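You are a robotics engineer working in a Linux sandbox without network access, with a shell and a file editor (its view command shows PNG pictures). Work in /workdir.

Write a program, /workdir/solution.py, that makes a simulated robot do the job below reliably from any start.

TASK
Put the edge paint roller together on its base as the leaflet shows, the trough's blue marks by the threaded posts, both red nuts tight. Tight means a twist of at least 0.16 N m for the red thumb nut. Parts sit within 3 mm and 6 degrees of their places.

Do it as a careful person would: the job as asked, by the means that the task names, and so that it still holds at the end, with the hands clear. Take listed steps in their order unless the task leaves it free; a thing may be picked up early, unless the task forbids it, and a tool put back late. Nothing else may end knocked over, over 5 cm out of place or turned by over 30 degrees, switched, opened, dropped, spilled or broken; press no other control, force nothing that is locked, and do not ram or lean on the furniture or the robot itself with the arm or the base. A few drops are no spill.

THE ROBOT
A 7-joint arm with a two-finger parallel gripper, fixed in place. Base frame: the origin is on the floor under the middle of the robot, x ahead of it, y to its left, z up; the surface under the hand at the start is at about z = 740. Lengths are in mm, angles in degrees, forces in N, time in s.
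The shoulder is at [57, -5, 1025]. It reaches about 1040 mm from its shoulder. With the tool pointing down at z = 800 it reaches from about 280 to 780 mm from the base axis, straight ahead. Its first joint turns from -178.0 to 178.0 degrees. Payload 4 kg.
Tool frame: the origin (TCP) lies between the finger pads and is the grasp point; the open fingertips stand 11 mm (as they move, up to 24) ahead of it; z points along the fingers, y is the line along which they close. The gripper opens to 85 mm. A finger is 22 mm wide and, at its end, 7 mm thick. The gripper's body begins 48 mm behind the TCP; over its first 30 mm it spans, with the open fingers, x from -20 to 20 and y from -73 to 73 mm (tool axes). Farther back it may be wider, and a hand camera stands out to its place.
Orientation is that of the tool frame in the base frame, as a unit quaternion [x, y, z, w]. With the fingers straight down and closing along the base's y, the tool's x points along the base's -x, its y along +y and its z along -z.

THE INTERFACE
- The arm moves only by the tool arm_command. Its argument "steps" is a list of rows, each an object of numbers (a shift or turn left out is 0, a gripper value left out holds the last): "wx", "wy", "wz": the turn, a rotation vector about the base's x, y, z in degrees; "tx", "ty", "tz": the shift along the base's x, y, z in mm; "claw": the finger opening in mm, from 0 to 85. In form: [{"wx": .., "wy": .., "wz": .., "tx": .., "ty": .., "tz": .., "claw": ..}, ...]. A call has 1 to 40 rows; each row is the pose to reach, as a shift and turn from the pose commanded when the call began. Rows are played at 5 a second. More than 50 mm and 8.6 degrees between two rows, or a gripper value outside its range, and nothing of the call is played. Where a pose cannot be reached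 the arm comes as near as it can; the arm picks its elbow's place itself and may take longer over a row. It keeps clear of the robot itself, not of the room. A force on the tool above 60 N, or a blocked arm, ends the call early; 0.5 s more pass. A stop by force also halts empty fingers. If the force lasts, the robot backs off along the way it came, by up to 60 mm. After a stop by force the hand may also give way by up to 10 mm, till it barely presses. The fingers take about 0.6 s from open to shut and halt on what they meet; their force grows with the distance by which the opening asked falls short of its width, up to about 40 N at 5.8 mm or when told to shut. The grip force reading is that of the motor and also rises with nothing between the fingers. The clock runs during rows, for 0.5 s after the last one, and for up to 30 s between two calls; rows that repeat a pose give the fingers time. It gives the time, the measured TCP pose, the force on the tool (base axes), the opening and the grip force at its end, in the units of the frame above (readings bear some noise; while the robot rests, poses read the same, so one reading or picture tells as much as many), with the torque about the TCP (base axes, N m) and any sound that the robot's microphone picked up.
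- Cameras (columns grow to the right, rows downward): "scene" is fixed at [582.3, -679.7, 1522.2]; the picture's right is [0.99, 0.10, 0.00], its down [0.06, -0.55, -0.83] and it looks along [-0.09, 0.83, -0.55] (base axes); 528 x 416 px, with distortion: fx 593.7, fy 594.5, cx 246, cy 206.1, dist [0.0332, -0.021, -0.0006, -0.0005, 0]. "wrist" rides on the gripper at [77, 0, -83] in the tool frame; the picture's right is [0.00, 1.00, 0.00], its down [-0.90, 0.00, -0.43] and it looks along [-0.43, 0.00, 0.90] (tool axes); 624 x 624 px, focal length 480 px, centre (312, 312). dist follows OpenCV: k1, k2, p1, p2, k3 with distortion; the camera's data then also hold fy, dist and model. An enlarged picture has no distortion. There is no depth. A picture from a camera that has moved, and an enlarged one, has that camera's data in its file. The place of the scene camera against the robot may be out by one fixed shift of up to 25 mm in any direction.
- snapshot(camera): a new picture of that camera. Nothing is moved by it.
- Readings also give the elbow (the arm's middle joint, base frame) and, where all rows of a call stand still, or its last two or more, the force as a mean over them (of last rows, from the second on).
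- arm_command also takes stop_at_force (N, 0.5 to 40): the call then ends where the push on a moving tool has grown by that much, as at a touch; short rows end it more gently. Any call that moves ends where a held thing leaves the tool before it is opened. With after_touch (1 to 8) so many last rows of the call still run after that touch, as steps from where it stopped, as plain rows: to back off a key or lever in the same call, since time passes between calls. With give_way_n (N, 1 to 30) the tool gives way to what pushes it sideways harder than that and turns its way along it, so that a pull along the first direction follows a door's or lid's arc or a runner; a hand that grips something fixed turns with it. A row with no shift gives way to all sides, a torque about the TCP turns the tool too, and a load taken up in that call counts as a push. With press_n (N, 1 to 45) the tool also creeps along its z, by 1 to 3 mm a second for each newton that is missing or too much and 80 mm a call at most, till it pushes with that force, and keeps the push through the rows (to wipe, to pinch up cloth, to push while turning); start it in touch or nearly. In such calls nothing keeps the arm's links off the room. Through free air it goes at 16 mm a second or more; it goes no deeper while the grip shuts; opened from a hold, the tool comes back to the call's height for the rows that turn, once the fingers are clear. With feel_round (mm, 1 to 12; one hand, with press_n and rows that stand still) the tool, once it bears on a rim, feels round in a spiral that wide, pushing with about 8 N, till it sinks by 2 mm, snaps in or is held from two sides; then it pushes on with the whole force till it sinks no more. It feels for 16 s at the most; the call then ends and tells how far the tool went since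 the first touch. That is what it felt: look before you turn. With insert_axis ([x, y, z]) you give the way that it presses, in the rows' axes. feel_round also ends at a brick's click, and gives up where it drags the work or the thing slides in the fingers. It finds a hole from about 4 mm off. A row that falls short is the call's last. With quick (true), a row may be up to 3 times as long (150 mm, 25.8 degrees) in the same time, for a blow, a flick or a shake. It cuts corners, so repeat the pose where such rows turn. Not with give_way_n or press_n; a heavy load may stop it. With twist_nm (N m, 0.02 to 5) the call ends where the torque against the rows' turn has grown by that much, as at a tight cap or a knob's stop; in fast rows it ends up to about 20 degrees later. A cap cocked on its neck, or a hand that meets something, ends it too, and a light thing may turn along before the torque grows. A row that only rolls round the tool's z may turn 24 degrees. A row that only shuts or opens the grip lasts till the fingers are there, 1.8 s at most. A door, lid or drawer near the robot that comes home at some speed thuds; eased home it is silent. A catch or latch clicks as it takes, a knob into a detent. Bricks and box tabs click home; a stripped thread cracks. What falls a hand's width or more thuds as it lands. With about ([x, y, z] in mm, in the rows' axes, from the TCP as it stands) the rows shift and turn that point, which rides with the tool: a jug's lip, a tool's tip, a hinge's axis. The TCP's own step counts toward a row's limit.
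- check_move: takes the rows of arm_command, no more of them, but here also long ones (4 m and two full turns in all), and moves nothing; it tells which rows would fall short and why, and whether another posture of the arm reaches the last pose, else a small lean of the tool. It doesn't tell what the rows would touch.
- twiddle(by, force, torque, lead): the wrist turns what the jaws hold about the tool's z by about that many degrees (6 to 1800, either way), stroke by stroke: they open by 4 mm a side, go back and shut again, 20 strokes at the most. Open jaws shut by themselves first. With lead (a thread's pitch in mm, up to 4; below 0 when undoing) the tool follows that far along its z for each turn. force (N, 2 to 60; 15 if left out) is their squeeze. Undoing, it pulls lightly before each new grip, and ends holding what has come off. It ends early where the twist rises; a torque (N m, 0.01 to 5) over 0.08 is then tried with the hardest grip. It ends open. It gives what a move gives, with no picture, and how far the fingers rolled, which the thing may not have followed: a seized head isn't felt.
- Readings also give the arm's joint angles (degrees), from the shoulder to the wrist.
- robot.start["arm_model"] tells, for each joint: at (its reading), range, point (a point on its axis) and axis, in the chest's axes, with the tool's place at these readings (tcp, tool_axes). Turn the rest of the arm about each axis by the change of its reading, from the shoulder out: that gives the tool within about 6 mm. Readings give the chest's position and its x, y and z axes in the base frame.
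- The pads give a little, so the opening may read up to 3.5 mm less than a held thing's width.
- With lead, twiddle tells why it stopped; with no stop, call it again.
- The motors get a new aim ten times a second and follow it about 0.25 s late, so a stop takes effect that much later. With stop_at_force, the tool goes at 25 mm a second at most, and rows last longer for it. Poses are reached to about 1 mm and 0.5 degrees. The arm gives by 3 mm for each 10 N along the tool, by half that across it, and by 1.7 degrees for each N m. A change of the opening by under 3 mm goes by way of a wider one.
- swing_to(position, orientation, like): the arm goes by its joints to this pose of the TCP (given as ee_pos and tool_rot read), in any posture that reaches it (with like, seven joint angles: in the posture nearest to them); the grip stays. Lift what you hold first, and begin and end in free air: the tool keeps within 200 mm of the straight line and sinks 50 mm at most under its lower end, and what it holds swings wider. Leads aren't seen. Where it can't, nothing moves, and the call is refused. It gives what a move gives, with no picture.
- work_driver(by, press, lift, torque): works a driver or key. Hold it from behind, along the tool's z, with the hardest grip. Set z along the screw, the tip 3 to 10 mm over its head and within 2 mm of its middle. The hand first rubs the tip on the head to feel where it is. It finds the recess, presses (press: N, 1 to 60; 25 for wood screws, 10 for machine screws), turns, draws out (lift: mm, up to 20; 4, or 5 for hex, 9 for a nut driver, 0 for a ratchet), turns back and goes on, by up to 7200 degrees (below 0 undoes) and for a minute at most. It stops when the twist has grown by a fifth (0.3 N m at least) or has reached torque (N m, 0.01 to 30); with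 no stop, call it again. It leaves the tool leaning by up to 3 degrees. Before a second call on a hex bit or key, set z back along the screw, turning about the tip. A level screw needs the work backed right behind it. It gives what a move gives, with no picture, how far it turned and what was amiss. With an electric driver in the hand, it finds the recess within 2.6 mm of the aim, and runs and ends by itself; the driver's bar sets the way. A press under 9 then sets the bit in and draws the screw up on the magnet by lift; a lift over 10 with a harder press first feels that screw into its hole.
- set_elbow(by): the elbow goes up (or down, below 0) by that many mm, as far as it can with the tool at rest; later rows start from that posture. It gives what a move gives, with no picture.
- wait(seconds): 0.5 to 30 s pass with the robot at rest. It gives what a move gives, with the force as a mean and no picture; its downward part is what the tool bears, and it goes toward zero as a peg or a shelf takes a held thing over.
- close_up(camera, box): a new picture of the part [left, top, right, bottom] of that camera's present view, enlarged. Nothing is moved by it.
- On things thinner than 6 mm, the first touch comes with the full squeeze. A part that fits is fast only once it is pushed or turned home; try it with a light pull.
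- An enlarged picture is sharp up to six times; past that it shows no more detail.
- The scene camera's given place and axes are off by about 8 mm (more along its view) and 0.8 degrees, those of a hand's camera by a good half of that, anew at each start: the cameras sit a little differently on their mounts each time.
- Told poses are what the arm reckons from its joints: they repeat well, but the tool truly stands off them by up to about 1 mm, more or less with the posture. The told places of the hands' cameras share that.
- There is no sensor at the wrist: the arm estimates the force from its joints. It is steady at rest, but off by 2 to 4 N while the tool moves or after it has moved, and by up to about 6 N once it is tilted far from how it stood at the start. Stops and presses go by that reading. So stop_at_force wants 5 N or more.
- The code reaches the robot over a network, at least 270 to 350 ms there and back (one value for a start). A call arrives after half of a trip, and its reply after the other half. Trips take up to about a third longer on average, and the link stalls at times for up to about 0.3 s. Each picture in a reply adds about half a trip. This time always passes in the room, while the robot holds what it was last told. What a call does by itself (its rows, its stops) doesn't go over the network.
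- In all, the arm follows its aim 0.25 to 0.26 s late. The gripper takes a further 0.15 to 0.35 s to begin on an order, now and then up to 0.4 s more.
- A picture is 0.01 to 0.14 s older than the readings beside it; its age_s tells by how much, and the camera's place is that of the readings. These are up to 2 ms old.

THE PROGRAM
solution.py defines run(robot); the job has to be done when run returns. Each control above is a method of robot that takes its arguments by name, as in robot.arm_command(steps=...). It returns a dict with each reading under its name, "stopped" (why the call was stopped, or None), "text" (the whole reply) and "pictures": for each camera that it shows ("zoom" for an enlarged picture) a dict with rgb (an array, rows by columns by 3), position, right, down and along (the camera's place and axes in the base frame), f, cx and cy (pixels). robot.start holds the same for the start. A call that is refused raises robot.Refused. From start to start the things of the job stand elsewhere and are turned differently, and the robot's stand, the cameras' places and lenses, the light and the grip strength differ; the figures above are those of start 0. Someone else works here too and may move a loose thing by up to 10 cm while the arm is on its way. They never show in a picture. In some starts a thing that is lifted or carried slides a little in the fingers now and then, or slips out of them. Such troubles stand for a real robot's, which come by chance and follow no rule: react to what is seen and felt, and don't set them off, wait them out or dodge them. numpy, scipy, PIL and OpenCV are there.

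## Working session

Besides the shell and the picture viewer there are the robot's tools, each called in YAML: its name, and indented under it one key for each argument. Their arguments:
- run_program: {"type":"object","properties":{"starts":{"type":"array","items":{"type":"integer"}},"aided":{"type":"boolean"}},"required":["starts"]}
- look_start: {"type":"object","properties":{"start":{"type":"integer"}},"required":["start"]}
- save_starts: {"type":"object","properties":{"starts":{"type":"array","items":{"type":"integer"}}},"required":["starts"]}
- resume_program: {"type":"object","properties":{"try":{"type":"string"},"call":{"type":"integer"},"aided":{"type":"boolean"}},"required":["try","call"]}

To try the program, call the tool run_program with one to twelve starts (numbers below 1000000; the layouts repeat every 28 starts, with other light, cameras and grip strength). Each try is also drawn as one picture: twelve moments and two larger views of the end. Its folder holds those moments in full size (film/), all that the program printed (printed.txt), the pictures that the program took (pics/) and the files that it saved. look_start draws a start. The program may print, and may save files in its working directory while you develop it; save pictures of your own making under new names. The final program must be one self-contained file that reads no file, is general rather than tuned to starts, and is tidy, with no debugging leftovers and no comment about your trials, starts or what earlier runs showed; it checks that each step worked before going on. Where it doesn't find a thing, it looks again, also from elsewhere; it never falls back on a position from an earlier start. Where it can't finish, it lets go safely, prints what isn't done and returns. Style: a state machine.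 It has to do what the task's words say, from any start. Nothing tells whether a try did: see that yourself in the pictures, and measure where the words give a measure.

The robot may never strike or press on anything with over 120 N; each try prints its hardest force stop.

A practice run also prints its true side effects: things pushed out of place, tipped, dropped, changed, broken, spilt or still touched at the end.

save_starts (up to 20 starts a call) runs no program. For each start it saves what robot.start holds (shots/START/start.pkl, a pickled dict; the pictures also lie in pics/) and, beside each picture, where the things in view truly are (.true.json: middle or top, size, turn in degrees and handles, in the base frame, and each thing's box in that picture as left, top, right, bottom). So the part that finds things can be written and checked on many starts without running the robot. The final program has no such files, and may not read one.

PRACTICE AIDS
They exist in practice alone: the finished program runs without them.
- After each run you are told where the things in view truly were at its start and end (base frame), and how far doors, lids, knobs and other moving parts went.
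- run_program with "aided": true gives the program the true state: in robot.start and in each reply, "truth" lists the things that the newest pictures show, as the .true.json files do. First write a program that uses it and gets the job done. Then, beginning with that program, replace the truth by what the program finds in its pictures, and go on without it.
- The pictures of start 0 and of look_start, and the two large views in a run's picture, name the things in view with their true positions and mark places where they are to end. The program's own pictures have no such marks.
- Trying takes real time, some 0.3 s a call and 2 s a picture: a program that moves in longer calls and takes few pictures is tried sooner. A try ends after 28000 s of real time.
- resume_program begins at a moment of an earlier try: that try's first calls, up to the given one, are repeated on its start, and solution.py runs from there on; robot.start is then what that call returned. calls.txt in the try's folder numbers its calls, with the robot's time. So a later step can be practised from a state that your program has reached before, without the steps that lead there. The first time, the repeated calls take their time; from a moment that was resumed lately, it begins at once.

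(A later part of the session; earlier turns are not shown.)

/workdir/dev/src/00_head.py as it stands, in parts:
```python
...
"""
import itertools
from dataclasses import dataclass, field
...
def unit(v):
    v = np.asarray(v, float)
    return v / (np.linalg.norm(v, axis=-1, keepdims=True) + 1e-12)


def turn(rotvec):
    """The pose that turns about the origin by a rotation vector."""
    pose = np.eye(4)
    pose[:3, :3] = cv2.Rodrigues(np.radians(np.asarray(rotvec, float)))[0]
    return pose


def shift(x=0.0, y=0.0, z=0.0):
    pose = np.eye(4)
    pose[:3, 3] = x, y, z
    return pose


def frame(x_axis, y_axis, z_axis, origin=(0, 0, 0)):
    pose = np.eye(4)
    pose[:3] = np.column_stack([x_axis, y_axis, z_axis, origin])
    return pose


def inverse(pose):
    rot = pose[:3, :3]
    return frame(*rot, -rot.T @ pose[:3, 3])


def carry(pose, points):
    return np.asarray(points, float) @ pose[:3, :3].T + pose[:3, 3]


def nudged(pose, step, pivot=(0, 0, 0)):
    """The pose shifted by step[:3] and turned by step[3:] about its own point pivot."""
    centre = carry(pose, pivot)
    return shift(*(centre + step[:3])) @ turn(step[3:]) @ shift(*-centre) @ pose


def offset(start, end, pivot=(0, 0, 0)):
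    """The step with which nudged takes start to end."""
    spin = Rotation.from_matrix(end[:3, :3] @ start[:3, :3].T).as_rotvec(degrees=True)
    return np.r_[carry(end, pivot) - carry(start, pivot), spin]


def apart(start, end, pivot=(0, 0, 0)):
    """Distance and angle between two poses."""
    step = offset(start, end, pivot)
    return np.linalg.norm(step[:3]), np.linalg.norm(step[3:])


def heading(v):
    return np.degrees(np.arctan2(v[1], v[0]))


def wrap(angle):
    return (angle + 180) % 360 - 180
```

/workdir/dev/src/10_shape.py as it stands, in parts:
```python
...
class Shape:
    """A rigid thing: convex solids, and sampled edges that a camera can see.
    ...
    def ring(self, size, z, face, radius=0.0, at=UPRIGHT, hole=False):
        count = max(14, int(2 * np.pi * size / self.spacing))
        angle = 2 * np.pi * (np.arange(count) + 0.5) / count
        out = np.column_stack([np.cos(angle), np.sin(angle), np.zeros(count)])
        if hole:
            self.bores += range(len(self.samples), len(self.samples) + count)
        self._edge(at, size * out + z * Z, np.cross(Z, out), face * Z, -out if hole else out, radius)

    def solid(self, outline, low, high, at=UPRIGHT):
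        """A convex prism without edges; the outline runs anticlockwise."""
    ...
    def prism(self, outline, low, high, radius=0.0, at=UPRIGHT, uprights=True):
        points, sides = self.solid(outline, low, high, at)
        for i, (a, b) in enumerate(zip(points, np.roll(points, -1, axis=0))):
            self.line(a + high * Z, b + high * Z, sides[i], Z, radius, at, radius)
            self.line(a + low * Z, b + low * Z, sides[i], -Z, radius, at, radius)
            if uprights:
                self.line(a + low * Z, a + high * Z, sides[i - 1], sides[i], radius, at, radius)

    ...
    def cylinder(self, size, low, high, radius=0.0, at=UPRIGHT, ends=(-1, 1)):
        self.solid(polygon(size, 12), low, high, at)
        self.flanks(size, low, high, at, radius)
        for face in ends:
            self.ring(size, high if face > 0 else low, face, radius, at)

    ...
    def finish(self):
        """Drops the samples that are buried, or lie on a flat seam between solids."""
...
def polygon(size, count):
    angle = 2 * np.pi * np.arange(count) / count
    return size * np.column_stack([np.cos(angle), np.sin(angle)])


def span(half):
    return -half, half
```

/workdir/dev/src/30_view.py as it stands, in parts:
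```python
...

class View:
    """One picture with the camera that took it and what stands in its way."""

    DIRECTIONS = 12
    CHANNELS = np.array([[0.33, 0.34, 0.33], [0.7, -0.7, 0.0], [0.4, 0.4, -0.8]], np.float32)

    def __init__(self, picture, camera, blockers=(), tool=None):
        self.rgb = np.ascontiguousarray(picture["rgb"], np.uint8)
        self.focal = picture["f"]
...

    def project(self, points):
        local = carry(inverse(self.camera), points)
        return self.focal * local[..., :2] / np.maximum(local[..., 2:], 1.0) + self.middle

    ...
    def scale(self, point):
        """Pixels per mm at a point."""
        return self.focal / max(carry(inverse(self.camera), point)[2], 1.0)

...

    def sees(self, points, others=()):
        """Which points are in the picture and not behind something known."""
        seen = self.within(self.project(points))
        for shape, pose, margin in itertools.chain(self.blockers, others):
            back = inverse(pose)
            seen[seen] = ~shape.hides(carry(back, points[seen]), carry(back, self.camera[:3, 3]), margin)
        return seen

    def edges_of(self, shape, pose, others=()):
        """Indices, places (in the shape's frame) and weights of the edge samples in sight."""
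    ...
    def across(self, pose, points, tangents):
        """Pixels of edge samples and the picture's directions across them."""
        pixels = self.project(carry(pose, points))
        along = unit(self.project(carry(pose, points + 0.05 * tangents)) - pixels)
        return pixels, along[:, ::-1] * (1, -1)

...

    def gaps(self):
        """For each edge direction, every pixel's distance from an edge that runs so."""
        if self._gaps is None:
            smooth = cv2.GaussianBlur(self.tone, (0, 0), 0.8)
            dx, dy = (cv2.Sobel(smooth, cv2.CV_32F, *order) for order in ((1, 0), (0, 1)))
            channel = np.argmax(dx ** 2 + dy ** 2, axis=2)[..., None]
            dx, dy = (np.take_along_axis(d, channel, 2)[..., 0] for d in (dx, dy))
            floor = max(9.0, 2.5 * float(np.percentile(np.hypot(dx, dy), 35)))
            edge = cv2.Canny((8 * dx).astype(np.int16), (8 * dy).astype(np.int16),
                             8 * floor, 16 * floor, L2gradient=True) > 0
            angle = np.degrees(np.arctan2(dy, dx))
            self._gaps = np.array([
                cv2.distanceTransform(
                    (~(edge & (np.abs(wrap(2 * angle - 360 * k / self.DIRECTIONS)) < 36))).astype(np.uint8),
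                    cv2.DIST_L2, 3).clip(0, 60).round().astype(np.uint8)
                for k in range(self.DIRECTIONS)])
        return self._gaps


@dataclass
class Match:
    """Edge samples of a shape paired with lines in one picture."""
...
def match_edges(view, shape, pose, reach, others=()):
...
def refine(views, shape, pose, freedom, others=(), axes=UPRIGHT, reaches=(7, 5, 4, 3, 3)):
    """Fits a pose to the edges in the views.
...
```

```bash
cd /workdir; cat > dev/src/20_parts.py <<'EOF'
# ----------------------------------------------------------------- the kit

HALF_TURN = turn(180 * Z)
BOTH_SIDES = (UPRIGHT, HALF_TURN)

# On the base: x runs across the trough, y toward the threaded posts, z up from the table.
DECK = 14.0
POST_X, THREADED_Y, PLAIN_Y = 42.0, 37.0, -11.0
THREADED_TOP, PLAIN_TOP = 81.0, 72.0
AXLE_Y = (THREADED_Y + PLAIN_Y) / 2


def base_shape():
    shape = Shape(3.0)
    shape.box(span(74.9), span(65.9), (0, DECK), 1.7)
    for side in BOTH_SIDES:
        shape.prism([(DECK, 26.5), (18, 26.5), (20, 28.5), (20, 32), (DECK, 32)], -47, 47, at=side @ ALONG_Y)
        shape.prism([(53.5, DECK), (60, DECK), (60, 20), (55.5, 20), (53.5, 18)], -20, 20, at=side @ ALONG_X)
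    for x in span(POST_X):
        for y, top in ((THREADED_Y, THREADED_TOP), (PLAIN_Y, PLAIN_TOP)):
            shape.cylinder(3, DECK, top - 1.5, at=shift(x, y), ends=())
            shape.ring(2, top, 1, at=shift(x, y))
    return shape.finish()


def board_shape():
    shape = Shape(4.0)
    shape.box(span(62), span(119), (0, 6), 1)
    for side in BOTH_SIDES:
        shape.box(span(57), (16, 24), (6, 14), 1, at=shift(y=-84) @ side)
        shape.box((3, 9), span(18), (6, 20), 1, at=side)
        shape.box(span(14), (17, 25), (6, 14), 1, at=shift(y=84) @ side)
    return shape.finish()


def trough_shape():
    shape = Shape(2.5)
    shape.box(span(24), span(51), (0, 3), edges=False)
    for side in BOTH_SIDES:
        shape.box((23, 26), span(51), (0, 30), at=side, edges=False)
        shape.box(span(24), (50, 53), (0, 30), at=side, edges=False)
        for x, y, z, out, face in ((26, 53, 30, 1, Z), (26, 53, 0, 1, -Z), (23, 50, 30, -1, Z)):
            shape.line((x, -48, z), (x, 48, z), out * X, face, 1.4, side)
            shape.line((-21, y, z), (21, y, z), out * Y, face, 1.4, side)
    for sign in (1, -1):
        for ys, top in (((34.5, 37.5), 30), ((43.5, 46.5), 30), ((-15, -12), 29.2)):
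            shape.box((19 * sign, 23 * sign), ys, (3, top))
    return shape.finish()


def cheek_shape():
    shape = Shape(2.0)
    shape.box(span(6.92), span(8.5), (0, 30))
    for side in BOTH_SIDES:
        shape.box(span(6.92), (8.5, 33.9), (0, 45.9), at=side)
        for z, face in ((45.9, 1), (0, -1)):
            shape.ring(3.8, z, face, at=side @ shift(y=24), hole=True)
    return shape.finish()


def bearing_shape():
    shape = Shape(1.2)
    shape.box(span(10.5), span(4.5), (0, 4.9))
    for side in BOTH_SIDES:
        shape.prism([(4.5, 0), (7.95, 0), (7.95, 15.45), (6, 15.45), (4.5, 13.9)], -10.5, 10.5, at=side @ ALONG_X)
        for sign in (1, -1):
            shape.box((7.6 * sign, 10.5 * sign), (7.95, 12), (0, 15.4), 0.4, at=side)
    return shape.finish()


def wiper_shape():
    shape = Shape(1.5)
    shape.box(span(22.5), span(2.5), (0, 42), 1)
    return shape.finish()


def roller_shape():
    shape = Shape(2.0)
    axle = shift(z=22) @ ALONG_X
    shape.cylinder(22, -15, 15, at=axle)
    for side in BOTH_SIDES:
        shape.cylinder(4, 15, 26.5, at=side @ axle, ends=())
        shape.cylinder(7, 26.5, 30.5, at=side @ axle)
        shape.cylinder(4, 30.5, 57, 0.8, at=side @ axle, ends=(1,))
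    return shape.finish()


def keeper_shape():
    shape = Shape(2.0)
    shape.box(span(7.94), span(33.95), (0, 7.9))
    for side in BOTH_SIDES:
        for z, face in ((7.9, 1), (0, -1)):
            shape.ring(3.8, z, face, at=side @ shift(y=24), hole=True)
    return shape.finish()


def nut_shape():
    shape = Shape(1.5)
    shape.prism(polygon(13.03, 12), 0, 15, uprights=False)
    for z, face in ((15, 1), (0, -1)):
        shape.ring(3.3, z, face, hole=True)
    return shape.finish()


def lid_shape():
    shape = Shape(2.0)
    shape.box(span(22), span(16.2), (0, 6))
    shape.box(span(26), span(20), (6, 9), 0.9)
    shape.cylinder(6.95, 9, 24, 1.1, ends=(1,))
    shape.ring(6.95, 9.2, -1)
    return shape.finish()


EOF
cat > dev/src/22_hand.py <<'EOF'
# ---------------------------------------------------------------- the hand

OPEN = 85.0
PAD_THICKNESS, PAD_LENGTH = 6.7, 37.5


def fingertip(opening):
    """How far the fingertips stand ahead of the TCP; they swing on links."""
    return np.sqrt(57.15 ** 2 - (opening / 2 - 5.6) ** 2) - 32.45


def pad_outline(tip):
    return [(tip - PAD_LENGTH, -11), (tip - 5, -11), (tip - 1.5, -9.5), (tip, -6),
            (tip, 6), (tip - 1.5, 9.5), (tip - 5, 11), (tip - PAD_LENGTH, 11)]


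def pads_shape(opening):
    """The edges of the finger pads, by which the hand camera finds its own place."""
    shape = Shape(1.0)
    inner, tip = opening / 2, fingertip(opening)
    outer, heel = inner + PAD_THICKNESS, tip - PAD_LENGTH
    for side in BOTH_SIDES:
        shape.solid(pad_outline(tip), inner, outer, at=side @ ALONG_Y)
        shape.line((-6, inner, tip), (6, inner, tip), -Y, Z, at=side)
        for x in span(11):
            out = np.sign(x) * X
            shape.line((x, inner, tip), (x, outer, tip), out, Z, 5, side)
            shape.line((x, inner + 2, heel), (x, outer, heel), out, -Z, at=side)
            shape.line((x, inner, heel), (x, inner, tip - 5), out, -Y, at=side)
            shape.line((x, outer, heel), (x, outer, tip - 5), out, Y, at=side)
    return shape.finish()


@functools.lru_cache(maxsize=None)
def fingers_shape(opening):
    shape = Shape(5.0)
    inner, tip = opening / 2, fingertip(opening)
    for side in BOTH_SIDES:
        shape.prism(pad_outline(tip), inner, inner + PAD_THICKNESS, at=side @ ALONG_Y)
        shape.prism([(inner + 5, tip - 46), (inner + 31, tip - 46), (inner + 13.5, tip - 9), (inner + 5, tip - 6)],
                    -10, 10, at=side @ ALONG_X)
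        shape.prism([(6, -100), (73, -100), (73, -60), (inner + 32, tip - 45), (inner + 3, tip - 42)],
                    -19.5, 19.5, at=side @ ALONG_X)
    shape.box(span(20), span(30), (-100, -60))
    return shape.finish()


def wrist_shape():
    """The gripper's body, the wrist and the cameras on them."""
    shape = Shape(10.0)
    shape.prism(polygon(50, 8), -330, -75)
    shape.box((35, 115), span(28), (-128, -62))
    shape.box((0, 92), span(50), (-180, -130))
    shape.box((-68, -30), span(22), (-140, -80))
    return shape.finish()


WRIST = wrist_shape()


def tool_pose(position, yaw, pitch=0.0):
    """Fingers down, with the camera on the side opposite to the heading yaw."""
    return shift(*position) @ turn(yaw * Z) @ turn((180 + pitch) * Y)


EOF
sed -i 's/^import itertools/import functools\nimport itertools/' dev/src/00_head.py
cat > dev/src/50_arm.py <<'EOF'
# ----------------------------------------------------------------- the arm

class Trouble(Exception):
    """A step did not work out."""


class Arm:
    """Moves the tool and keeps track of what it was told and what it reads."""

    ROW_KEYS = ("tx", "ty", "tz", "wx", "wy", "wz")
    MAX_ROLL = 190.0

    def __init__(self, robot):
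        self.robot = robot
        start = robot.start
        points = np.array(start["arm_model"]["point"])
        self.chest = frame(*start["chest axes"], start["chest position"])
        self.shoulder = carry(self.chest, np.r_[points[0, :2], points[1, 2]])
        self.upper_arm = np.linalg.norm(points[3] - points[1])
        self.forearm = np.linalg.norm(points[5] - points[3])
        self.hand_length = np.linalg.norm(start["arm_model"]["tcp"] - points[5])
        self.aim, self.readings = np.eye(4), 0
        self.read(start, aim_lost=True)

    def read(self, reply, aim_lost=False):
        """Takes in a reply. The commanded pose is known only as a mean of the readings."""
        self.reply = reply
        self.pose = shift(*reply["ee_pos"])
        self.pose[:3, :3] = Rotation.from_quat(reply["tool_rot"]).as_matrix()
        self.opening = reply["gripper_width"]
        self.force = np.array(reply["contact_force"], float)
        self.joints = np.array(reply["joint angles"], float)
        self.stopped = reply["stopped"]
        distance, angle = apart(self.aim, self.pose)
        if aim_lost or self.stopped or distance > 6 or angle > 3:
            self.aim, self.readings = self.pose, 0
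        elif np.linalg.norm(self.force) < 6:
            self.readings += 1
            self.aim = nudged(self.aim, offset(self.aim, self.pose) / min(self.readings, 6))

    def posture(self, pose):
        """Spare reach, wrist bend and wrist roll at a pose, with the elbow up."""
        toward = pose[:3, 3] - self.hand_length * pose[:3, 2] - self.shoulder
        length = np.linalg.norm(toward)
        along = toward / length
        cosine = (length ** 2 + self.forearm ** 2 - self.upper_arm ** 2) / (2 * length * self.forearm)
        drop = np.arccos(np.clip(cosine, -1, 1))
        forearm = np.cos(drop) * along - np.sin(drop) * unit(Z - along[2] * along)
        hinge = np.cross(forearm, pose[:3, 2]) @ pose[:3, :3]
        bend = np.degrees(np.arccos(np.clip(forearm @ pose[:3, 2], -1, 1)))
        return self.upper_arm + self.forearm - length, bend, wrap(270 - heading(hinge))

    def reaches(self, pose):
        spare, bend, _ = self.posture(pose)
        return 14 < spare < 440 and 18 < bend < 110

    def roll_now(self):
        return self.joints[6] + wrap(self.posture(self.aim)[2] - self.joints[6])

    def roll_for(self, pose, start):
        """The wrist roll at a pose, reached from the roll start by the shortest way allowed."""
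        roll = self.posture(pose)[2]
        near = start + wrap(roll - start)
        return near if abs(near) <= self.MAX_ROLL else roll

    def play(self, poses, claw=None, **options):
        """Passes through the poses, one a row. False if the arm was stopped."""
        poses = list(poses)
        while poses:
            count = 1
            while count < min(40, len(poses)) and apart(self.aim, poses[count])[1] < 170:
                count += 1
            rows = [dict(zip(self.ROW_KEYS, map(float, offset(self.aim, p)))) for p in poses[:count]]
            if claw is not None:
                rows[0]["claw"] = float(np.clip(claw, 0, OPEN))
            reply = self.robot.arm_command(steps=rows, **options)
            self.aim, poses = poses[count - 1], poses[count:]
            self.read(reply, aim_lost="press_n" in options or "give_way_n" in options)
            if self.stopped:
                return False
        return True

    @staticmethod
    def line(start, end, pace):
        """Poses from start to end, at most pace mm apart."""
        step = offset(start, end)
        count = int(max(np.linalg.norm(step[:3]) / pace, np.linalg.norm(step[3:]) / 7)) + 1
        return [nudged(start, step * (k + 1) / count) for k in range(count)]

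    def move(self, pose, pace=25.0, claw=None, **options):
        return self.play(self.line(self.aim, pose, pace), claw, **options)

    def set_claw(self, opening):
        self.play([self.aim], opening)

    def travel(self, goal, level, claw=None):
        """Rises to the level, goes over with the wrist turning the way it can, and comes down."""
        first, last = (shift(z=max(0.0, level - p[2, 3])) @ p for p in (self.aim, goal))
        roll = self.roll_now()
        needed = self.roll_for(last, roll) - roll
        needed += wrap(heading(last[:3, 3] - self.shoulder) - heading(first[:3, 3] - self.shoulder))
        spin = needed + wrap(heading(last[:3, 1]) - heading(first[:3, 1]) - needed)
        step = offset(first, nudged(last, np.r_[0, 0, 0, -spin * Z]))
        count = int(1.3 * max(np.linalg.norm(step[:3]) / 42, (abs(spin) + np.linalg.norm(step[3:])) / 8.2)) + 2
        speed = np.minimum(1, 5 * np.minimum(np.arange(count) + 0.5, count - np.arange(count) - 0.5) / count)
        path = self.line(self.aim, first, 25)
        path += [nudged(nudged(first, step * s), np.r_[0, 0, 0, spin * s * Z]) for s in np.cumsum(speed) / speed.sum()]
        path += self.line(last, goal, 20)
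        if not self.play(path, claw):
            raise Trouble(f"the arm was stopped on its way ({self.stopped})")
        distance, angle = apart(self.pose, goal)
        if distance > 5 or angle > 3:
            self.move(shift(z=max(0.0, level + 50 - self.aim[2, 3])) @ self.aim)
            self.unwind(shift(z=max(0.0, level + 50 - goal[2, 3])) @ goal)
            if not self.move(goal) or apart(self.pose, goal)[0] > 5:
                raise Trouble("the arm did not get there")

    def unwind(self, goal):
        """Goes to a pose in free air by the joints, into the posture with the elbow up."""
        _, bend, roll = self.posture(goal)
        like = [heading(goal[:3, 3] - self.shoulder), 30, 0, 80, 0, bend, np.clip(roll, -170, 170)]
        try:
            reply = self.robot.swing_to(position=goal[:3, 3].tolist(), like=[float(q) for q in like],
                                        orientation=Rotation.from_matrix(goal[:3, :3]).as_quat().tolist())
        except self.robot.Refused as refusal:
            raise Trouble(f"the arm found no way ({refusal})") from None
        self.aim = goal
        self.read(reply)


class Eye:
    """The hand camera. Its true place on the hand differs from the told one by a correction."""

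    def __init__(self, robot, arm):
        self.robot, self.arm = robot, arm
        self.lens = robot.start["pictures"]["wrist"]
        self.told = inverse(arm.pose) @ camera_pose(self.lens)
        self.mount = self.told.copy()
        self.count = 1

    def pose_for(self, point, yaw, pitch, distance, above=8.0):
        """The tool pose that shows a point at a distance, so many degrees above the picture's middle."""
        tool = tool_pose((0, 0, 0), yaw, pitch)
        return shift(*(point - carry(tool @ self.mount @ turn(above * X), distance * Z))) @ tool

    def look(self, points=None):
        """Takes a picture, enlarged to the points if there are any."""
        if points is None:
            picture = self.robot.snapshot(camera="wrist")["pictures"]["wrist"]
        else:
            whole = Camera(self.lens, self.arm.pose @ self.mount)
            pixels = np.clip(whole.project(points), 0, whole.size)
            half = min(max(np.ptp(pixels, axis=0).max() / 2 + 24, 100), whole.size.min() / 2)
            middle = np.clip((pixels.min(axis=0) + pixels.max(axis=0)) / 2, half, whole.size - half)
            box = [int(v) for v in (*(middle - half), *(middle + half))]
            picture = self.robot.close_up(camera="wrist", box=box)["pictures"]["zoom"]
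        told = camera_pose(picture)
        self.count += 1
        self.told = nudged(self.told, offset(self.told, inverse(self.arm.pose) @ told) / self.count)
        tool = told @ inverse(self.told)
        return View(picture, tool @ self.mount, [(fingers_shape(round(self.arm.opening)), tool, 0.5)], tool)

    def find_pads(self, view):
        """Corrects the mount by where the open fingers show. Returns the view in the tool's frame."""
        pads = pads_shape(self.arm.opening)
        own = View(view.picture, self.mount)
        steps = np.array(list(itertools.product(np.arange(-15, 15.1, 1.0), repeat=3)))
        scores = slide(own, pads, UPRIGHT, steps, 0.7)
        fits = [refine([own], pads, shift(*steps[k]), (3, 3, 3, 0.01, 0.01, 0.01)) for k in np.argsort(-scores)[:5]]
        pose, share = max(fits, key=lambda fit: fit[1])
        if share < 0.4:
            raise Trouble("the fingers were not recognised in the hand camera")
        self.mount = inverse(pose) @ self.mount
        return own

    def calibrate(self, views, shape, pose):
        """Fits the mount, and the pose of an upright thing, to views of it from several sides."""
        pads = pads_shape(self.arm.opening)
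        own = [View(v.picture, self.mount) for v in views[:3]]
        mount, tools = self.mount, [camera_pose(v.picture) @ inverse(self.told) for v in views]
        spread = np.r_[[5] * 3, [0.7] * 3, [10] * 4, [0.3] * 3 * len(views)]

        def apply(values):
            self.mount = nudged(mount, values[:6])
            for view in own:
                view.camera = self.mount
            for view, tool, error in zip(views, tools, values[10:].reshape(-1, 3)):
                view.camera = shift(*error) @ tool @ self.mount
            return nudged(pose, np.r_[values[6:9], values[9] * Z])

        def errors(values, seen, held):
            placed = apply(values)
            found = [np.sqrt(m.weight * m.clear) * m.errors(p) for ms, p in ((seen, placed), (held, UPRIGHT)) for m in ms]
            return np.concatenate(found + [0.5 * values / spread] * 8)

        values = np.zeros(len(spread))
        apply(values)
        guesses = [track(v, shape, pose, 8, (3, 3, 3, 0.5, 0.5, 1))[0] for v in views]
        for reach in (4, 4, 3, 3):
            seen = [m for m in (match_edges(v, shape, g, reach) for v, g in zip(views, guesses)) if m]
            held = [m for m in (match_edges(v, pads, UPRIGHT, reach) for v in own) if m]
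            values = least_squares(errors, values, loss="cauchy", x_scale=spread, args=(seen, held), max_nfev=25).x
            guesses = [apply(values)] * len(views)
        share = np.median([support(v, shape, guesses[0]) for v in views])
        if share < 0.5:
            raise Trouble("the views of the base do not agree")
        return guesses[0]


EOF
python3 - <<'EOF'
f='/workdir/dev/src/30_view.py'; s=open(f).read()
a=s.index('class View:'); b=s.index('    def project(')
s=s[:a]+'''def camera_pose(picture):
    pose = frame(picture["right"], picture["down"], picture["along"], picture["position"])
    pose[:3, :3] = Rotation.from_matrix(pose[:3, :3]).as_matrix()
    return pose


class Camera:
    """A pinhole camera at a pose."""

    def __init__(self, picture, camera):
        self.focal = picture["f"]
        self.middle = np.array([picture["cx"], picture["cy"]]) - 0.5
        self.size = np.array(picture["rgb"].shape[1::-1])
        self.camera = camera

'''+s[b:]
s=s.replace('''    def sees(self''','''
class View(Camera):
    """One picture, with what is known to stand in its way as (shape, pose, margin)."""

    DIRECTIONS = 12
    CHANNELS = np.array([[0.33, 0.34, 0.33], [0.7, -0.7, 0.0], [0.4, 0.4, -0.8]], np.float32)

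    def __init__(self, picture, camera, blockers=(), tool=None):
        super().__init__(picture, camera)
        self.picture, self.blockers, self.tool = picture, list(blockers), tool
        self.rgb = np.ascontiguousarray(picture["rgb"], np.uint8)
        light = 110 * np.log(self.rgb.astype(np.float32) + 25)
        self.tone = cv2.GaussianBlur(light @ self.CHANNELS.T, (0, 0), 0.8)

    def sees(self''')
a=s.index('    def gaps(self)'); b=s.index('@dataclass\nclass Match')
s=s[:a]+'''    @functools.cached_property
    def gaps(self):
        """For each edge direction, every pixel's distance from an edge that runs so, in quarter pixels."""
        smooth = cv2.GaussianBlur(self.tone, (0, 0), 0.6)
        dx, dy = (cv2.Sobel(smooth, cv2.CV_32F, *order) for order in ((1, 0), (0, 1)))
        channel = np.argmax(dx ** 2 + dy ** 2, axis=2)[..., None]
        dx, dy = (np.take_along_axis(d, channel, 2)[..., 0] for d in (dx, dy))
        floor = max(9.0, 2.5 * float(np.percentile(np.hypot(dx, dy), 35)))
        edge = cv2.Canny((8 * dx).astype(np.int16), (8 * dy).astype(np.int16),
                         8 * floor, 16 * floor, L2gradient=True) > 0
        rows, columns = np.nonzero(edge)
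        angle = np.degrees(np.arctan2(dy[edge], dx[edge]))
        maps = np.ones((self.DIRECTIONS, *edge.shape), np.uint8)
        for k, free in enumerate(maps):
            runs_so = np.abs(wrap(2 * angle - 360 * k / self.DIRECTIONS)) < 36
            free[rows[runs_so], columns[runs_so]] = 0
            free[:] = np.minimum(cv2.distanceTransform(free, cv2.DIST_L2, 3), 63) * 4
        maps[:, [0, -1]] = maps[:, :, [0, -1]] = 255
        return maps

    def agreement(self, points, tangents, steps, tolerance):
        """How well edge samples lie on edges (0 to 1) when shifted by each of the steps."""
        middle = steps.mean(axis=0)
        _, normals = self.across(shift(*middle), points, tangents)
        planes = np.round(heading(normals.T) * self.DIRECTIONS / 180).astype(np.int32) % self.DIRECTIONS
        width = 4 * max(1.5, tolerance * self.scale(points.mean(axis=0) + middle))
        worth = np.exp(-(np.arange(256, dtype=np.float32) / width) ** 2)
        local = carry(inverse(self.camera), points).astype(np.float32)
        moves = (steps @ self.camera[:3, :3]).astype(np.float32)
        zoom = np.float32(self.focal) / np.maximum(local[:, 2] + moves[:, 2:], 1)
        columns, rows = (np.clip((local[:, k] + moves[:, k, None]) * zoom + float(self.middle[k] + 0.5),
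                                 0, int(self.size[k]) - 1).astype(np.int32) for k in (0, 1))
        return worth[self.gaps[planes, rows, columns]].mean(axis=1)


'''+s[b:]
s+='''def support(view, shape, pose, others=()):
    """The share of a shape's edges that the view shows where the pose has them."""
    match = match_edges(view, shape, pose, 3, others)
    if match is None:
        return 0.0
    return float(np.average((match.clear > 0) & (np.abs(match.errors(pose)) < 1.5), weights=match.weight))


def spread_out(weight, count):
    """Indices of up to count samples, evenly spread by weight."""
    total = np.cumsum(weight)
    return np.unique(np.searchsorted(total, (np.arange(count) + 0.5) / count * total[-1]))


def slide(view, shape, pose, steps, tolerance, others=()):
    """How well a shape agrees with the view when shifted from the pose by each of the steps."""
    index, points, weight = view.edges_of(shape, pose, others)
    if len(index) < 6:
        return np.zeros(len(steps))
    some = spread_out(weight, 110)
    tangents = shape.samples[index[some], 3:6] @ pose[:3, :3].T
    return view.agreement(carry(pose, points[some]), tangents, steps, tolerance)


def lattice(reach, pitch, first=X, second=Y):
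    """Steps within a circle in the plane of two axes."""
    count = int(reach / pitch)
    a, b = np.mgrid[-count:count + 1, -count:count + 1].reshape(2, -1, 1) * pitch
    steps = a * first + b * second
    return steps[np.linalg.norm(steps, axis=1) <= reach + 1e-6]


def track(view, shape, pose, reach, freedom, others=(), axes=UPRIGHT, swing=0.0):
    """Finds a shape that may have slid by reach in the axes' xy plane and turned by swing about their z."""
    pitch = max(0.6, reach / 14)
    steps = lattice(reach, pitch, axes[:3, 0], axes[:3, 1])
    count = int(np.radians(swing) * shape.radius / (1.3 * pitch))
    guesses = []
    for angle in np.arange(-count, count + 1) * swing / max(count, 1):
        turned = nudged(pose, np.r_[0, 0, 0, angle * axes[:3, 2]], shape.centre)
        scores = slide(view, shape, turned, steps, pitch, others)
        guesses.append((scores.max(), shift(*steps[scores.argmax()]) @ turned))
    guesses.sort(key=lambda guess: -guess[0])
    fits = [refine([view], shape, start, freedom, others, axes) for start in [pose] + [g for _, g in guesses[:3]]]
    best = max(fits, key=lambda fit: fit[1])
    return fits[0] if fits[0][1] > best[1] - 0.03 else best


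'''
open(f,'w').write(s)
EOF
cat > dev/build.sh <<'EOF'
#!/bin/bash
# usage: build.sh [extra files appended]
cd /workdir; cat dev/src/*.py "$@" > solution.py; python3 -c "import solution" && wc -l solution.py
EOF
chmod +x dev/build.sh
cat > dev/x_survey.py <<'EOF'
def run(robot):
    import pickle,time
    np.set_printoptions(precision=2,suppress=True,linewidth=200)
    arm=Arm(robot); eye=Eye(robot,arm)
    t=robot.start['truth'][0]; base=shift(*t['centre'][:2],740)@turn(t['yaw']*Z)
    c=base[:3,3]; out=heading(c-arm.shoulder); rec=dict(truth=robot.start['truth'],start=robot.start,cal=[],sur=[])
    arm.unwind(eye.pose_for(c,out-100,25,400,0)); print(arm.joints,arm.posture(arm.pose))
    v=eye.look(); rec['first']=(v.picture,v.tool)
    views=[]
    for yaw,pitch,d in ((-50,-15,270),(-100,20,250),(-150,-10,300),(-220,20,330),(-290,-15,270)):
        arm.travel(eye.pose_for(c+35*Z,out+yaw,pitch,d),860); print(arm.joints,np.array(arm.posture(arm.pose)))
        views.append(eye.look(carry(base,base_shape().hull))); rec['cal'].append((views[-1].picture,views[-1].tool))
        if len(views)==1: v=eye.look(); rec['pads']=(v.picture,v.tool)
    for a,b in ((60,-190),(60,0),(60,190),(-110,190),(-110,0),(-110,-190)):
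        arm.travel(eye.pose_for(c+carry(turn(out*Z),(a,b,0)),out-180,25,350,0),900)
        v=eye.look(); rec['sur'].append((v.picture,v.tool))
    print(arm.joints)
    rec['told']=eye.told; rec['w']=arm.opening
    pickle.dump(rec,open('survey.pkl','wb'))
EOF
dev/build.sh dev/x_survey.py
```

```text
844 solution.py
```

run_program:
  starts: [9,21,3,14,7]
  aided: true

```text
start 9: the program ran to its end; ended at 55 s after 25 calls; force stops 0; side effects: none; picture: runs/010_start9/film.png
truly, at the start (base frame, mm): roller base middle [530.0, 224.0, 780.0], turned -69.0 degrees; white paint trough middle [349.0, 159.0, 755.0], turned -150.0 degrees; roller cheek middle [463.0, 377.0, 763.0], turned 45.0 degrees; brass bearing middle [522.0, 412.0, 748.0], turned -96.0 degrees; black bearing keeper middle [601.0, 67.0, 758.0], turned -45.0 degrees; roller cheek middle [425.0, 358.0, 763.0], turned -121.0 degrees; brass bearing middle [458.0, 480.0, 748.0], turned -9.0 degrees; black bearing keeper middle [646.0, 21.0, 758.0], turned -45.0 degrees; grooved roller middle [741.0, 160.0, 768.0], turned -45.0 degrees; blue wiper middle [681.0, 100.0, 767.0], turned 45.0 degrees; trough lid middle [490.0, 67.0, 752.0], turned 117.0 degrees; red thumb nut middle [543.0, -34.0, 747.0], turned 15.0 degrees; red thumb nut middle [616.0, -62.0, 747.0], turned -79.0 degrees; brass cap nut middle [177.0, 436.0, 760.0], turned -45.0 degrees; brass cap nut middle [216.0, 396.0, 760.0], turned -45.0 degrees; brass handle collar middle [214.0, 477.0, 753.0], turned -45.0 degrees
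truly, at the end (base frame, mm): roller base middle [530.0, 224.0, 780.0], turned -69.0 degrees; white paint trough middle [349.0, 159.0, 755.0], turned -150.0 degrees; roller cheek middle [463.0, 377.0, 763.0], turned 45.0 degrees; brass bearing middle [522.0, 412.0, 748.0], turned -96.0 degrees; black bearing keeper middle [601.0, 67.0, 758.0], turned -45.0 degrees; roller cheek middle [425.0, 358.0, 763.0], turned -121.0 degrees; brass bearing middle [458.0, 480.0, 748.0], turned -9.0 degrees; black bearing keeper middle [646.0, 21.0, 758.0], turned -45.0 degrees; grooved roller middle [741.0, 160.0, 768.0], turned -45.0 degrees; blue wiper middle [681.0, 100.0, 767.0], turned 45.0 degrees; trough lid middle [490.0, 67.0, 752.0], turned 117.0 degrees; red thumb nut middle [543.0, -34.0, 747.0], turned 15.0 degrees; red thumb nut middle [616.0, -62.0, 747.0], turned -79.0 degrees; roller parts board middle [681.0, 100.0, 750.0], turned -45.0 degrees
[ -23.7   68.2 -107.7   71.7   54.1   95.9   45.7] (np.float64(141.76800226815226), np.float64(81.0655830103014), np.float64(-102.92459292898059))
[ -3.9  60.8 -92.7  94.6  74.5  96.5  64.6] [ 237.87   52.58 -107.38]
[-27.   73.4 -98.2  82.5  59.7  86.2  46.7] [ 184.94   64.79 -108.19]
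[  8.5  60.9 -74.1  50.7  57.5 106.8  -1.5] [ 73.39  91.28 -25.23]
[ -2.8  31.6 -66.3  96.9  51.4  71.2 -91.4] [247.61  54.37  65.08]
[ -21.    43.5  -58.4   85.6   24.4   64.2 -121.3] [196.78  62.35  87.63]
[ -67.4   54.1 -105.7  115.7   63.5   64.7  -29.8]

start 21: the program crashed; ended at 54 s after 15 calls; force stops 0; side effects: none; picture: runs/010_start21/film.png
truly, at the start (base frame, mm): roller base middle [626.0, 263.0, 780.0], turned 50.0 degrees; white paint trough middle [387.0, 325.0, 755.0], turned -152.0 degrees; roller cheek middle [696.0, 362.0, 763.0], turned 76.0 degrees; brass bearing middle [481.0, 448.0, 748.0], turned -54.0 degrees; black bearing keeper middle [684.0, 114.0, 758.0], turned -44.0 degrees; roller cheek middle [525.0, 339.0, 763.0], turned 68.0 degrees; brass bearing middle [753.0, 389.0, 748.0], turned 109.0 degrees; black bearing keeper middle [730.0, 70.0, 758.0], turned -44.0 degrees; grooved roller middle [822.0, 210.0, 768.0], turned -44.0 degrees; blue wiper middle [763.0, 149.0, 767.0], turned 46.0 degrees; trough lid middle [600.0, 82.0, 752.0], turned 144.0 degrees; red thumb nut middle [549.0, 140.0, 747.0], turned -95.0 degrees; red thumb nut middle [654.0, 20.0, 747.0], turned -171.0 degrees; roller parts board middle [763.0, 149.0, 750.0], turned -44.0 degrees
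truly, at the end (base frame, mm): roller base middle [626.0, 263.0, 780.0], turned 50.0 degrees; white paint trough middle [387.0, 325.0, 755.0], turned -152.0 degrees; roller cheek middle [696.0, 362.0, 763.0], turned 76.0 degrees; brass bearing middle [481.0, 448.0, 748.0], turned -54.0 degrees; black bearing keeper middle [684.0, 114.0, 758.0], turned -44.0 degrees; roller cheek middle [525.0, 339.0, 763.0], turned 68.0 degrees; brass bearing middle [753.0, 389.0, 748.0], turned 109.0 degrees; black bearing keeper middle [730.0, 70.0, 758.0], turned -44.0 degrees; grooved roller middle [822.0, 210.0, 768.0], turned -44.0 degrees; blue wiper middle [763.0, 149.0, 767.0], turned 46.0 degrees; trough lid middle [600.0, 82.0, 752.0], turned 144.0 degrees; red thumb nut middle [549.0, 140.0, 747.0], turned -95.0 degrees; red thumb nut middle [654.0, 20.0, 747.0], turned -171.0 degrees; roller parts board middle [763.0, 149.0, 750.0], turned -44.0 degrees; leaflet middle [837.0, 505.0, 873.0], turned -44.0 degrees; brass corner stud middle [428.0, 541.0, 753.0], turned -45.0 degrees
[ -9.3  65.  -90.7  43.2  49.5  98.   62.6] (np.float64(53.83127508552707), np.float64(91.6964883913373), np.float64(-94.74427560407383))
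[  3.7  61.2 -80.7  72.3  74.5  92.6  81.5] [ 143.79   61.55 -113.64]
[ 17.6  48.9  17.7  59.1 146.3 -79.1 -72.4] [  92.21   75.45 -100.47]
Traceback (most recent call last):
  File "solution.py", line 836, in run
    arm.travel(eye.pose_for(c+35*Z,out+yaw,pitch,d),860); print(arm.joints,np.array(arm.posture(arm.pose)))
    ~~~~~~~~~~^^^^^^^^^^^^^^^^^^^^^^^^^^^^^^^^^^^^^^^^^^
  File "solution.py", line 730, in travel
    self.unwind(shift(z=max(0.0, level + 50 - goal[2, 3])) @ goal)
    ~~~~~~~~~~~^^^^^^^^^^^^^^^^^^^^^^^^^^^^^^^^^^^^^^^^^^^^^^^^^^^
  File "solution.py", line 742, in unwind
    raise Trouble(f"the arm found no way ({refusal})") from None
<run_path>.Trouble: the arm found no way (it found no way there; nothing moved)

start 3: the program ran to its end; ended at 58 s after 25 calls; force stops 0; side effects: none; picture: runs/010_start3/film.png
truly, at the start (base frame, mm): roller base middle [435.0, 363.0, 780.0], turned -48.0 degrees; white paint trough middle [247.0, 344.0, 755.0], turned -116.0 degrees; roller cheek middle [296.0, 497.0, 763.0], turned -59.0 degrees; brass bearing middle [408.0, 592.0, 748.0], turned 68.0 degrees; black bearing keeper middle [545.0, 232.0, 758.0], turned -49.0 degrees; roller cheek middle [536.0, 432.0, 763.0], turned -134.0 degrees; brass bearing middle [379.0, 481.0, 748.0], turned -116.0 degrees; black bearing keeper middle [586.0, 184.0, 758.0], turned -49.0 degrees; grooved roller middle [690.0, 316.0, 768.0], turned -49.0 degrees; blue wiper middle [626.0, 260.0, 767.0], turned 41.0 degrees; trough lid middle [323.0, 234.0, 752.0], turned 143.0 degrees; red thumb nut middle [453.0, 117.0, 747.0], turned 23.0 degrees; red thumb nut middle [594.0, 69.0, 747.0], turned -6.0 degrees; roller parts board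 middle [626.0, 260.0, 750.0], turned -49.0 degrees
truly, at the end (base frame, mm): roller base middle [435.0, 363.0, 780.0], turned -48.0 degrees; white paint trough middle [247.0, 344.0, 755.0], turned -116.0 degrees; roller cheek middle [296.0, 497.0, 763.0], turned -59.0 degrees; brass bearing middle [408.0, 592.0, 748.0], turned 68.0 degrees; black bearing keeper middle [545.0, 232.0, 758.0], turned -49.0 degrees; roller cheek middle [536.0, 432.0, 763.0], turned -134.0 degrees; brass bearing middle [379.0, 481.0, 748.0], turned -116.0 degrees; black bearing keeper middle [586.0, 184.0, 758.0], turned -49.0 degrees; grooved roller middle [690.0, 316.0, 768.0], turned -49.0 degrees; blue wiper middle [626.0, 260.0, 767.0], turned 41.0 degrees; trough lid middle [323.0, 234.0, 752.0], turned 143.0 degrees; red thumb nut middle [453.0, 117.0, 747.0], turned 23.0 degrees; red thumb nut middle [594.0, 69.0, 747.0], turned -6.0 degrees; roller parts board middle [626.0, 260.0, 750.0], turned -49.0 degrees
[ -7.2  59.3 -92.5  71.5  40.7  87.   54.9] (np.float64(141.16064430308336), np.float64(80.84124704655596), np.float64(-103.19140890822678))
[ 14.9  53.5 -83.1  93.8  67.5  87.5  68.5] [ 234.45   53.29 -107.65]
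[ -8.9  65.4 -86.5  82.   49.2  78.   53.5] [ 182.68   65.19 -107.84]
[ 29.2  56.3 -60.2  50.5  46.6 101.9   2.6] [ 72.76  91.4  -24.82]
[ 22.9  25.7 -51.8  96.7  43.   64.9 -84.5] [246.27  54.56  65.12]
[   3.9   37.7  -43.8   86.1   12.1   60.8 -111.6] [197.61  61.84  87.63]
[-53.6  34.3 -88.3 115.6  41.1  43.3  -8.5]

start 14: the program crashed; ended at 96 s after 28 calls; force stops 0; side effects: none; picture: runs/010_start14/film.png
truly, at the start (base frame, mm): roller base middle [592.0, 265.0, 780.0], turned -46.0 degrees; white paint trough middle [466.0, 185.0, 755.0], turned -152.0 degrees; roller cheek middle [591.0, 437.0, 763.0], turned 22.0 degrees; brass bearing middle [456.0, 601.0, 748.0], turned 101.0 degrees; black bearing keeper middle [667.0, 116.0, 758.0], turned -47.0 degrees; roller cheek middle [524.0, 381.0, 763.0], turned 24.0 degrees; brass bearing middle [673.0, 356.0, 748.0], turned 173.0 degrees; black bearing keeper middle [711.0, 69.0, 758.0], turned -47.0 degrees; grooved roller middle [809.0, 206.0, 768.0], turned -47.0 degrees; blue wiper middle [747.0, 148.0, 767.0], turned 43.0 degrees; trough lid middle [344.0, 364.0, 752.0], turned -168.0 degrees; red thumb nut middle [619.0, 49.0, 747.0], turned -90.0 degrees; red thumb nut middle [648.0, -4.0, 747.0], turned 62.0 degrees; roller parts board middle [747.0, 148.0, 750.0], turned -47.0 degrees
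truly, at the end (base frame, mm): roller base middle [592.0, 265.0, 780.0], turned -46.0 degrees; white paint trough middle [466.0, 185.0, 755.0], turned -152.0 degrees; roller cheek middle [591.0, 437.0, 763.0], turned 22.0 degrees; brass bearing middle [456.0, 601.0, 748.0], turned 101.0 degrees; black bearing keeper middle [667.0, 116.0, 758.0], turned -47.0 degrees; roller cheek middle [524.0, 381.0, 763.0], turned 24.0 degrees; brass bearing middle [673.0, 356.0, 748.0], turned 173.0 degrees; black bearing keeper middle [711.0, 69.0, 758.0], turned -47.0 degrees; grooved roller middle [809.0, 206.0, 768.0], turned -47.0 degrees; blue wiper middle [747.0, 148.0, 767.0], turned 43.0 degrees; trough lid middle [344.0, 364.0, 752.0], turned -168.0 degrees; red thumb nut middle [619.0, 49.0, 747.0], turned -90.0 degrees; red thumb nut middle [648.0, -4.0, 747.0], turned 62.0 degrees; brass handle collar middle [328.0, 504.0, 753.0], turned -45.0 degrees; brass corner stud middle [360.0, 545.0, 753.0], turned -45.0 degrees; brass corner stud middle [392.0, 576.0, 753.0], turned -45.0 degrees
[-12.7  63.7 -92.5  51.9  47.7  95.6  58.8] (np.float64(76.75252523716904), np.float64(88.46415911049117), np.float64(-96.83174972932693))
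[  3.2  59.2 -82.4  79.   72.9  92.6  77.1] [ 170.39   59.37 -111.84]
[ 20.   44.8  18.8  66.5 146.3 -76.8 -69.6] [ 116.21   72.72 -102.48]
[  33.2   66.1   37.4    8.   149.7 -116.1 -149.8] [  1.35 115.45 -27.29]
[  75.6   74.1  122.2   85.7  103.8 -102.  -175.1] [185.8   58.54  60.8 ]
[ 38.5  45.9  51.3  71.4 130.8 -82.9 109.3] [130.87  69.4   91.84]
Traceback (most recent call last):
  File "solution.py", line 840, in run
    arm.travel(eye.pose_for(c+carry(turn(out*Z),(a,b,0)),out-180,25,350,0),900)
    ~~~~~~~~~~^^^^^^^^^^^^^^^^^^^^^^^^^^^^^^^^^^^^^^^^^^^^^^^^^^^^^^^^^^^^^^^^^
  File "solution.py", line 725, in travel
    if not self.play(path, claw):
           ~~~~~~~~~^^^^^^^^^^^^
  File "solution.py", line 692, in play
    reply = self.robot.arm_command(steps=rows, **options)
Refused: row 1 steps farther than a row can; nothing moved

start 7: the program crashed; ended at 95 s after 29 calls; force stops 0; side effects: none; picture: runs/010_start7/film.png
truly, at the start (base frame, mm): roller base middle [536.0, 286.0, 780.0], turned -53.0 degrees; white paint trough middle [261.0, 363.0, 755.0], turned -163.0 degrees; roller cheek middle [386.0, 516.0, 763.0], turned -115.0 degrees; brass bearing middle [444.0, 449.0, 748.0], turned -57.0 degrees; black bearing keeper middle [556.0, 81.0, 758.0], turned -48.0 degrees; roller cheek middle [358.0, 195.0, 763.0], turned 87.0 degrees; brass bearing middle [472.0, 417.0, 748.0], turned 60.0 degrees; black bearing keeper middle [599.0, 34.0, 758.0], turned -48.0 degrees; grooved roller middle [700.0, 168.0, 768.0], turned -48.0 degrees; blue wiper middle [637.0, 111.0, 767.0], turned 42.0 degrees; trough lid middle [446.0, 43.0, 752.0], turned -176.0 degrees; red thumb nut middle [397.0, 138.0, 747.0], turned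 -148.0 degrees; red thumb nut middle [530.0, 6.0, 747.0], turned -133.0 degrees; brass cap nut middle [181.0, 431.0, 760.0], turned -45.0 degrees; brass cap nut middle [141.0, 471.0, 760.0], turned -45.0 degrees; brass handle collar middle [222.0, 468.0, 753.0], turned -45.0 degrees
truly, at the end (base frame, mm): roller base middle [536.0, 286.0, 780.0], turned -53.0 degrees; white paint trough middle [261.0, 363.0, 755.0], turned -163.0 degrees; roller cheek middle [386.0, 516.0, 763.0], turned -115.0 degrees; brass bearing middle [444.0, 449.0, 748.0], turned -57.0 degrees; black bearing keeper middle [556.0, 81.0, 758.0], turned -48.0 degrees; roller cheek middle [358.0, 195.0, 763.0], turned 87.0 degrees; brass bearing middle [472.0, 417.0, 748.0], turned 60.0 degrees; black bearing keeper middle [599.0, 34.0, 758.0], turned -48.0 degrees; grooved roller middle [700.0, 168.0, 768.0], turned -48.0 degrees; blue wiper middle [637.0, 111.0, 767.0], turned 42.0 degrees; trough lid middle [446.0, 43.0, 752.0], turned -176.0 degrees; red thumb nut middle [397.0, 138.0, 747.0], turned -148.0 degrees; red thumb nut middle [530.0, 6.0, 747.0], turned -133.0 degrees; brass handle collar middle [222.0, 468.0, 753.0], turned -45.0 degrees; brass corner stud middle [255.0, 509.0, 753.0], turned -45.0 degrees; brass cap nut middle [181.0, 431.0, 760.0], turned -45.0 degrees
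[-15.2  56.2 -82.2  64.   34.5  85.9  61.2] (np.float64(114.48388687323632), np.float64(83.22412090961295), np.float64(-100.50960333295598))
[  5.7  50.3 -73.2  87.6  63.6  82.2  75.7] [ 206.07   55.45 -109.26]
[ 25.5  40.2  20.3  77.  145.7 -72.4 -65.5] [ 153.86   67.89 -105.39]
[  47.6   54.5   41.1   40.2  153.8 -100.6 -140.7] [ 41.54  97.87 -25.8 ]
[  89.    64.   111.    93.4  116.9  -87.3 -175.2] [218.26  55.99  62.74]
[ 36.4  36.8  32.7  80.7 144.2 -71.4 105.1] [167.27  64.71  89.61]
Traceback (most recent call last):
  File "solution.py", line 840, in run
    arm.travel(eye.pose_for(c+carry(turn(out*Z),(a,b,0)),out-180,25,350,0),900)
    ~~~~~~~~~~^^^^^^^^^^^^^^^^^^^^^^^^^^^^^^^^^^^^^^^^^^^^^^^^^^^^^^^^^^^^^^^^^
  File "solution.py", line 725, in travel
    if not self.play(path, claw):
           ~~~~~~~~~^^^^^^^^^^^^
  File "solution.py", line 692, in play
    reply = self.robot.arm_command(steps=rows, **options)
Refused: row 1 steps farther than a row can; nothing moved
```

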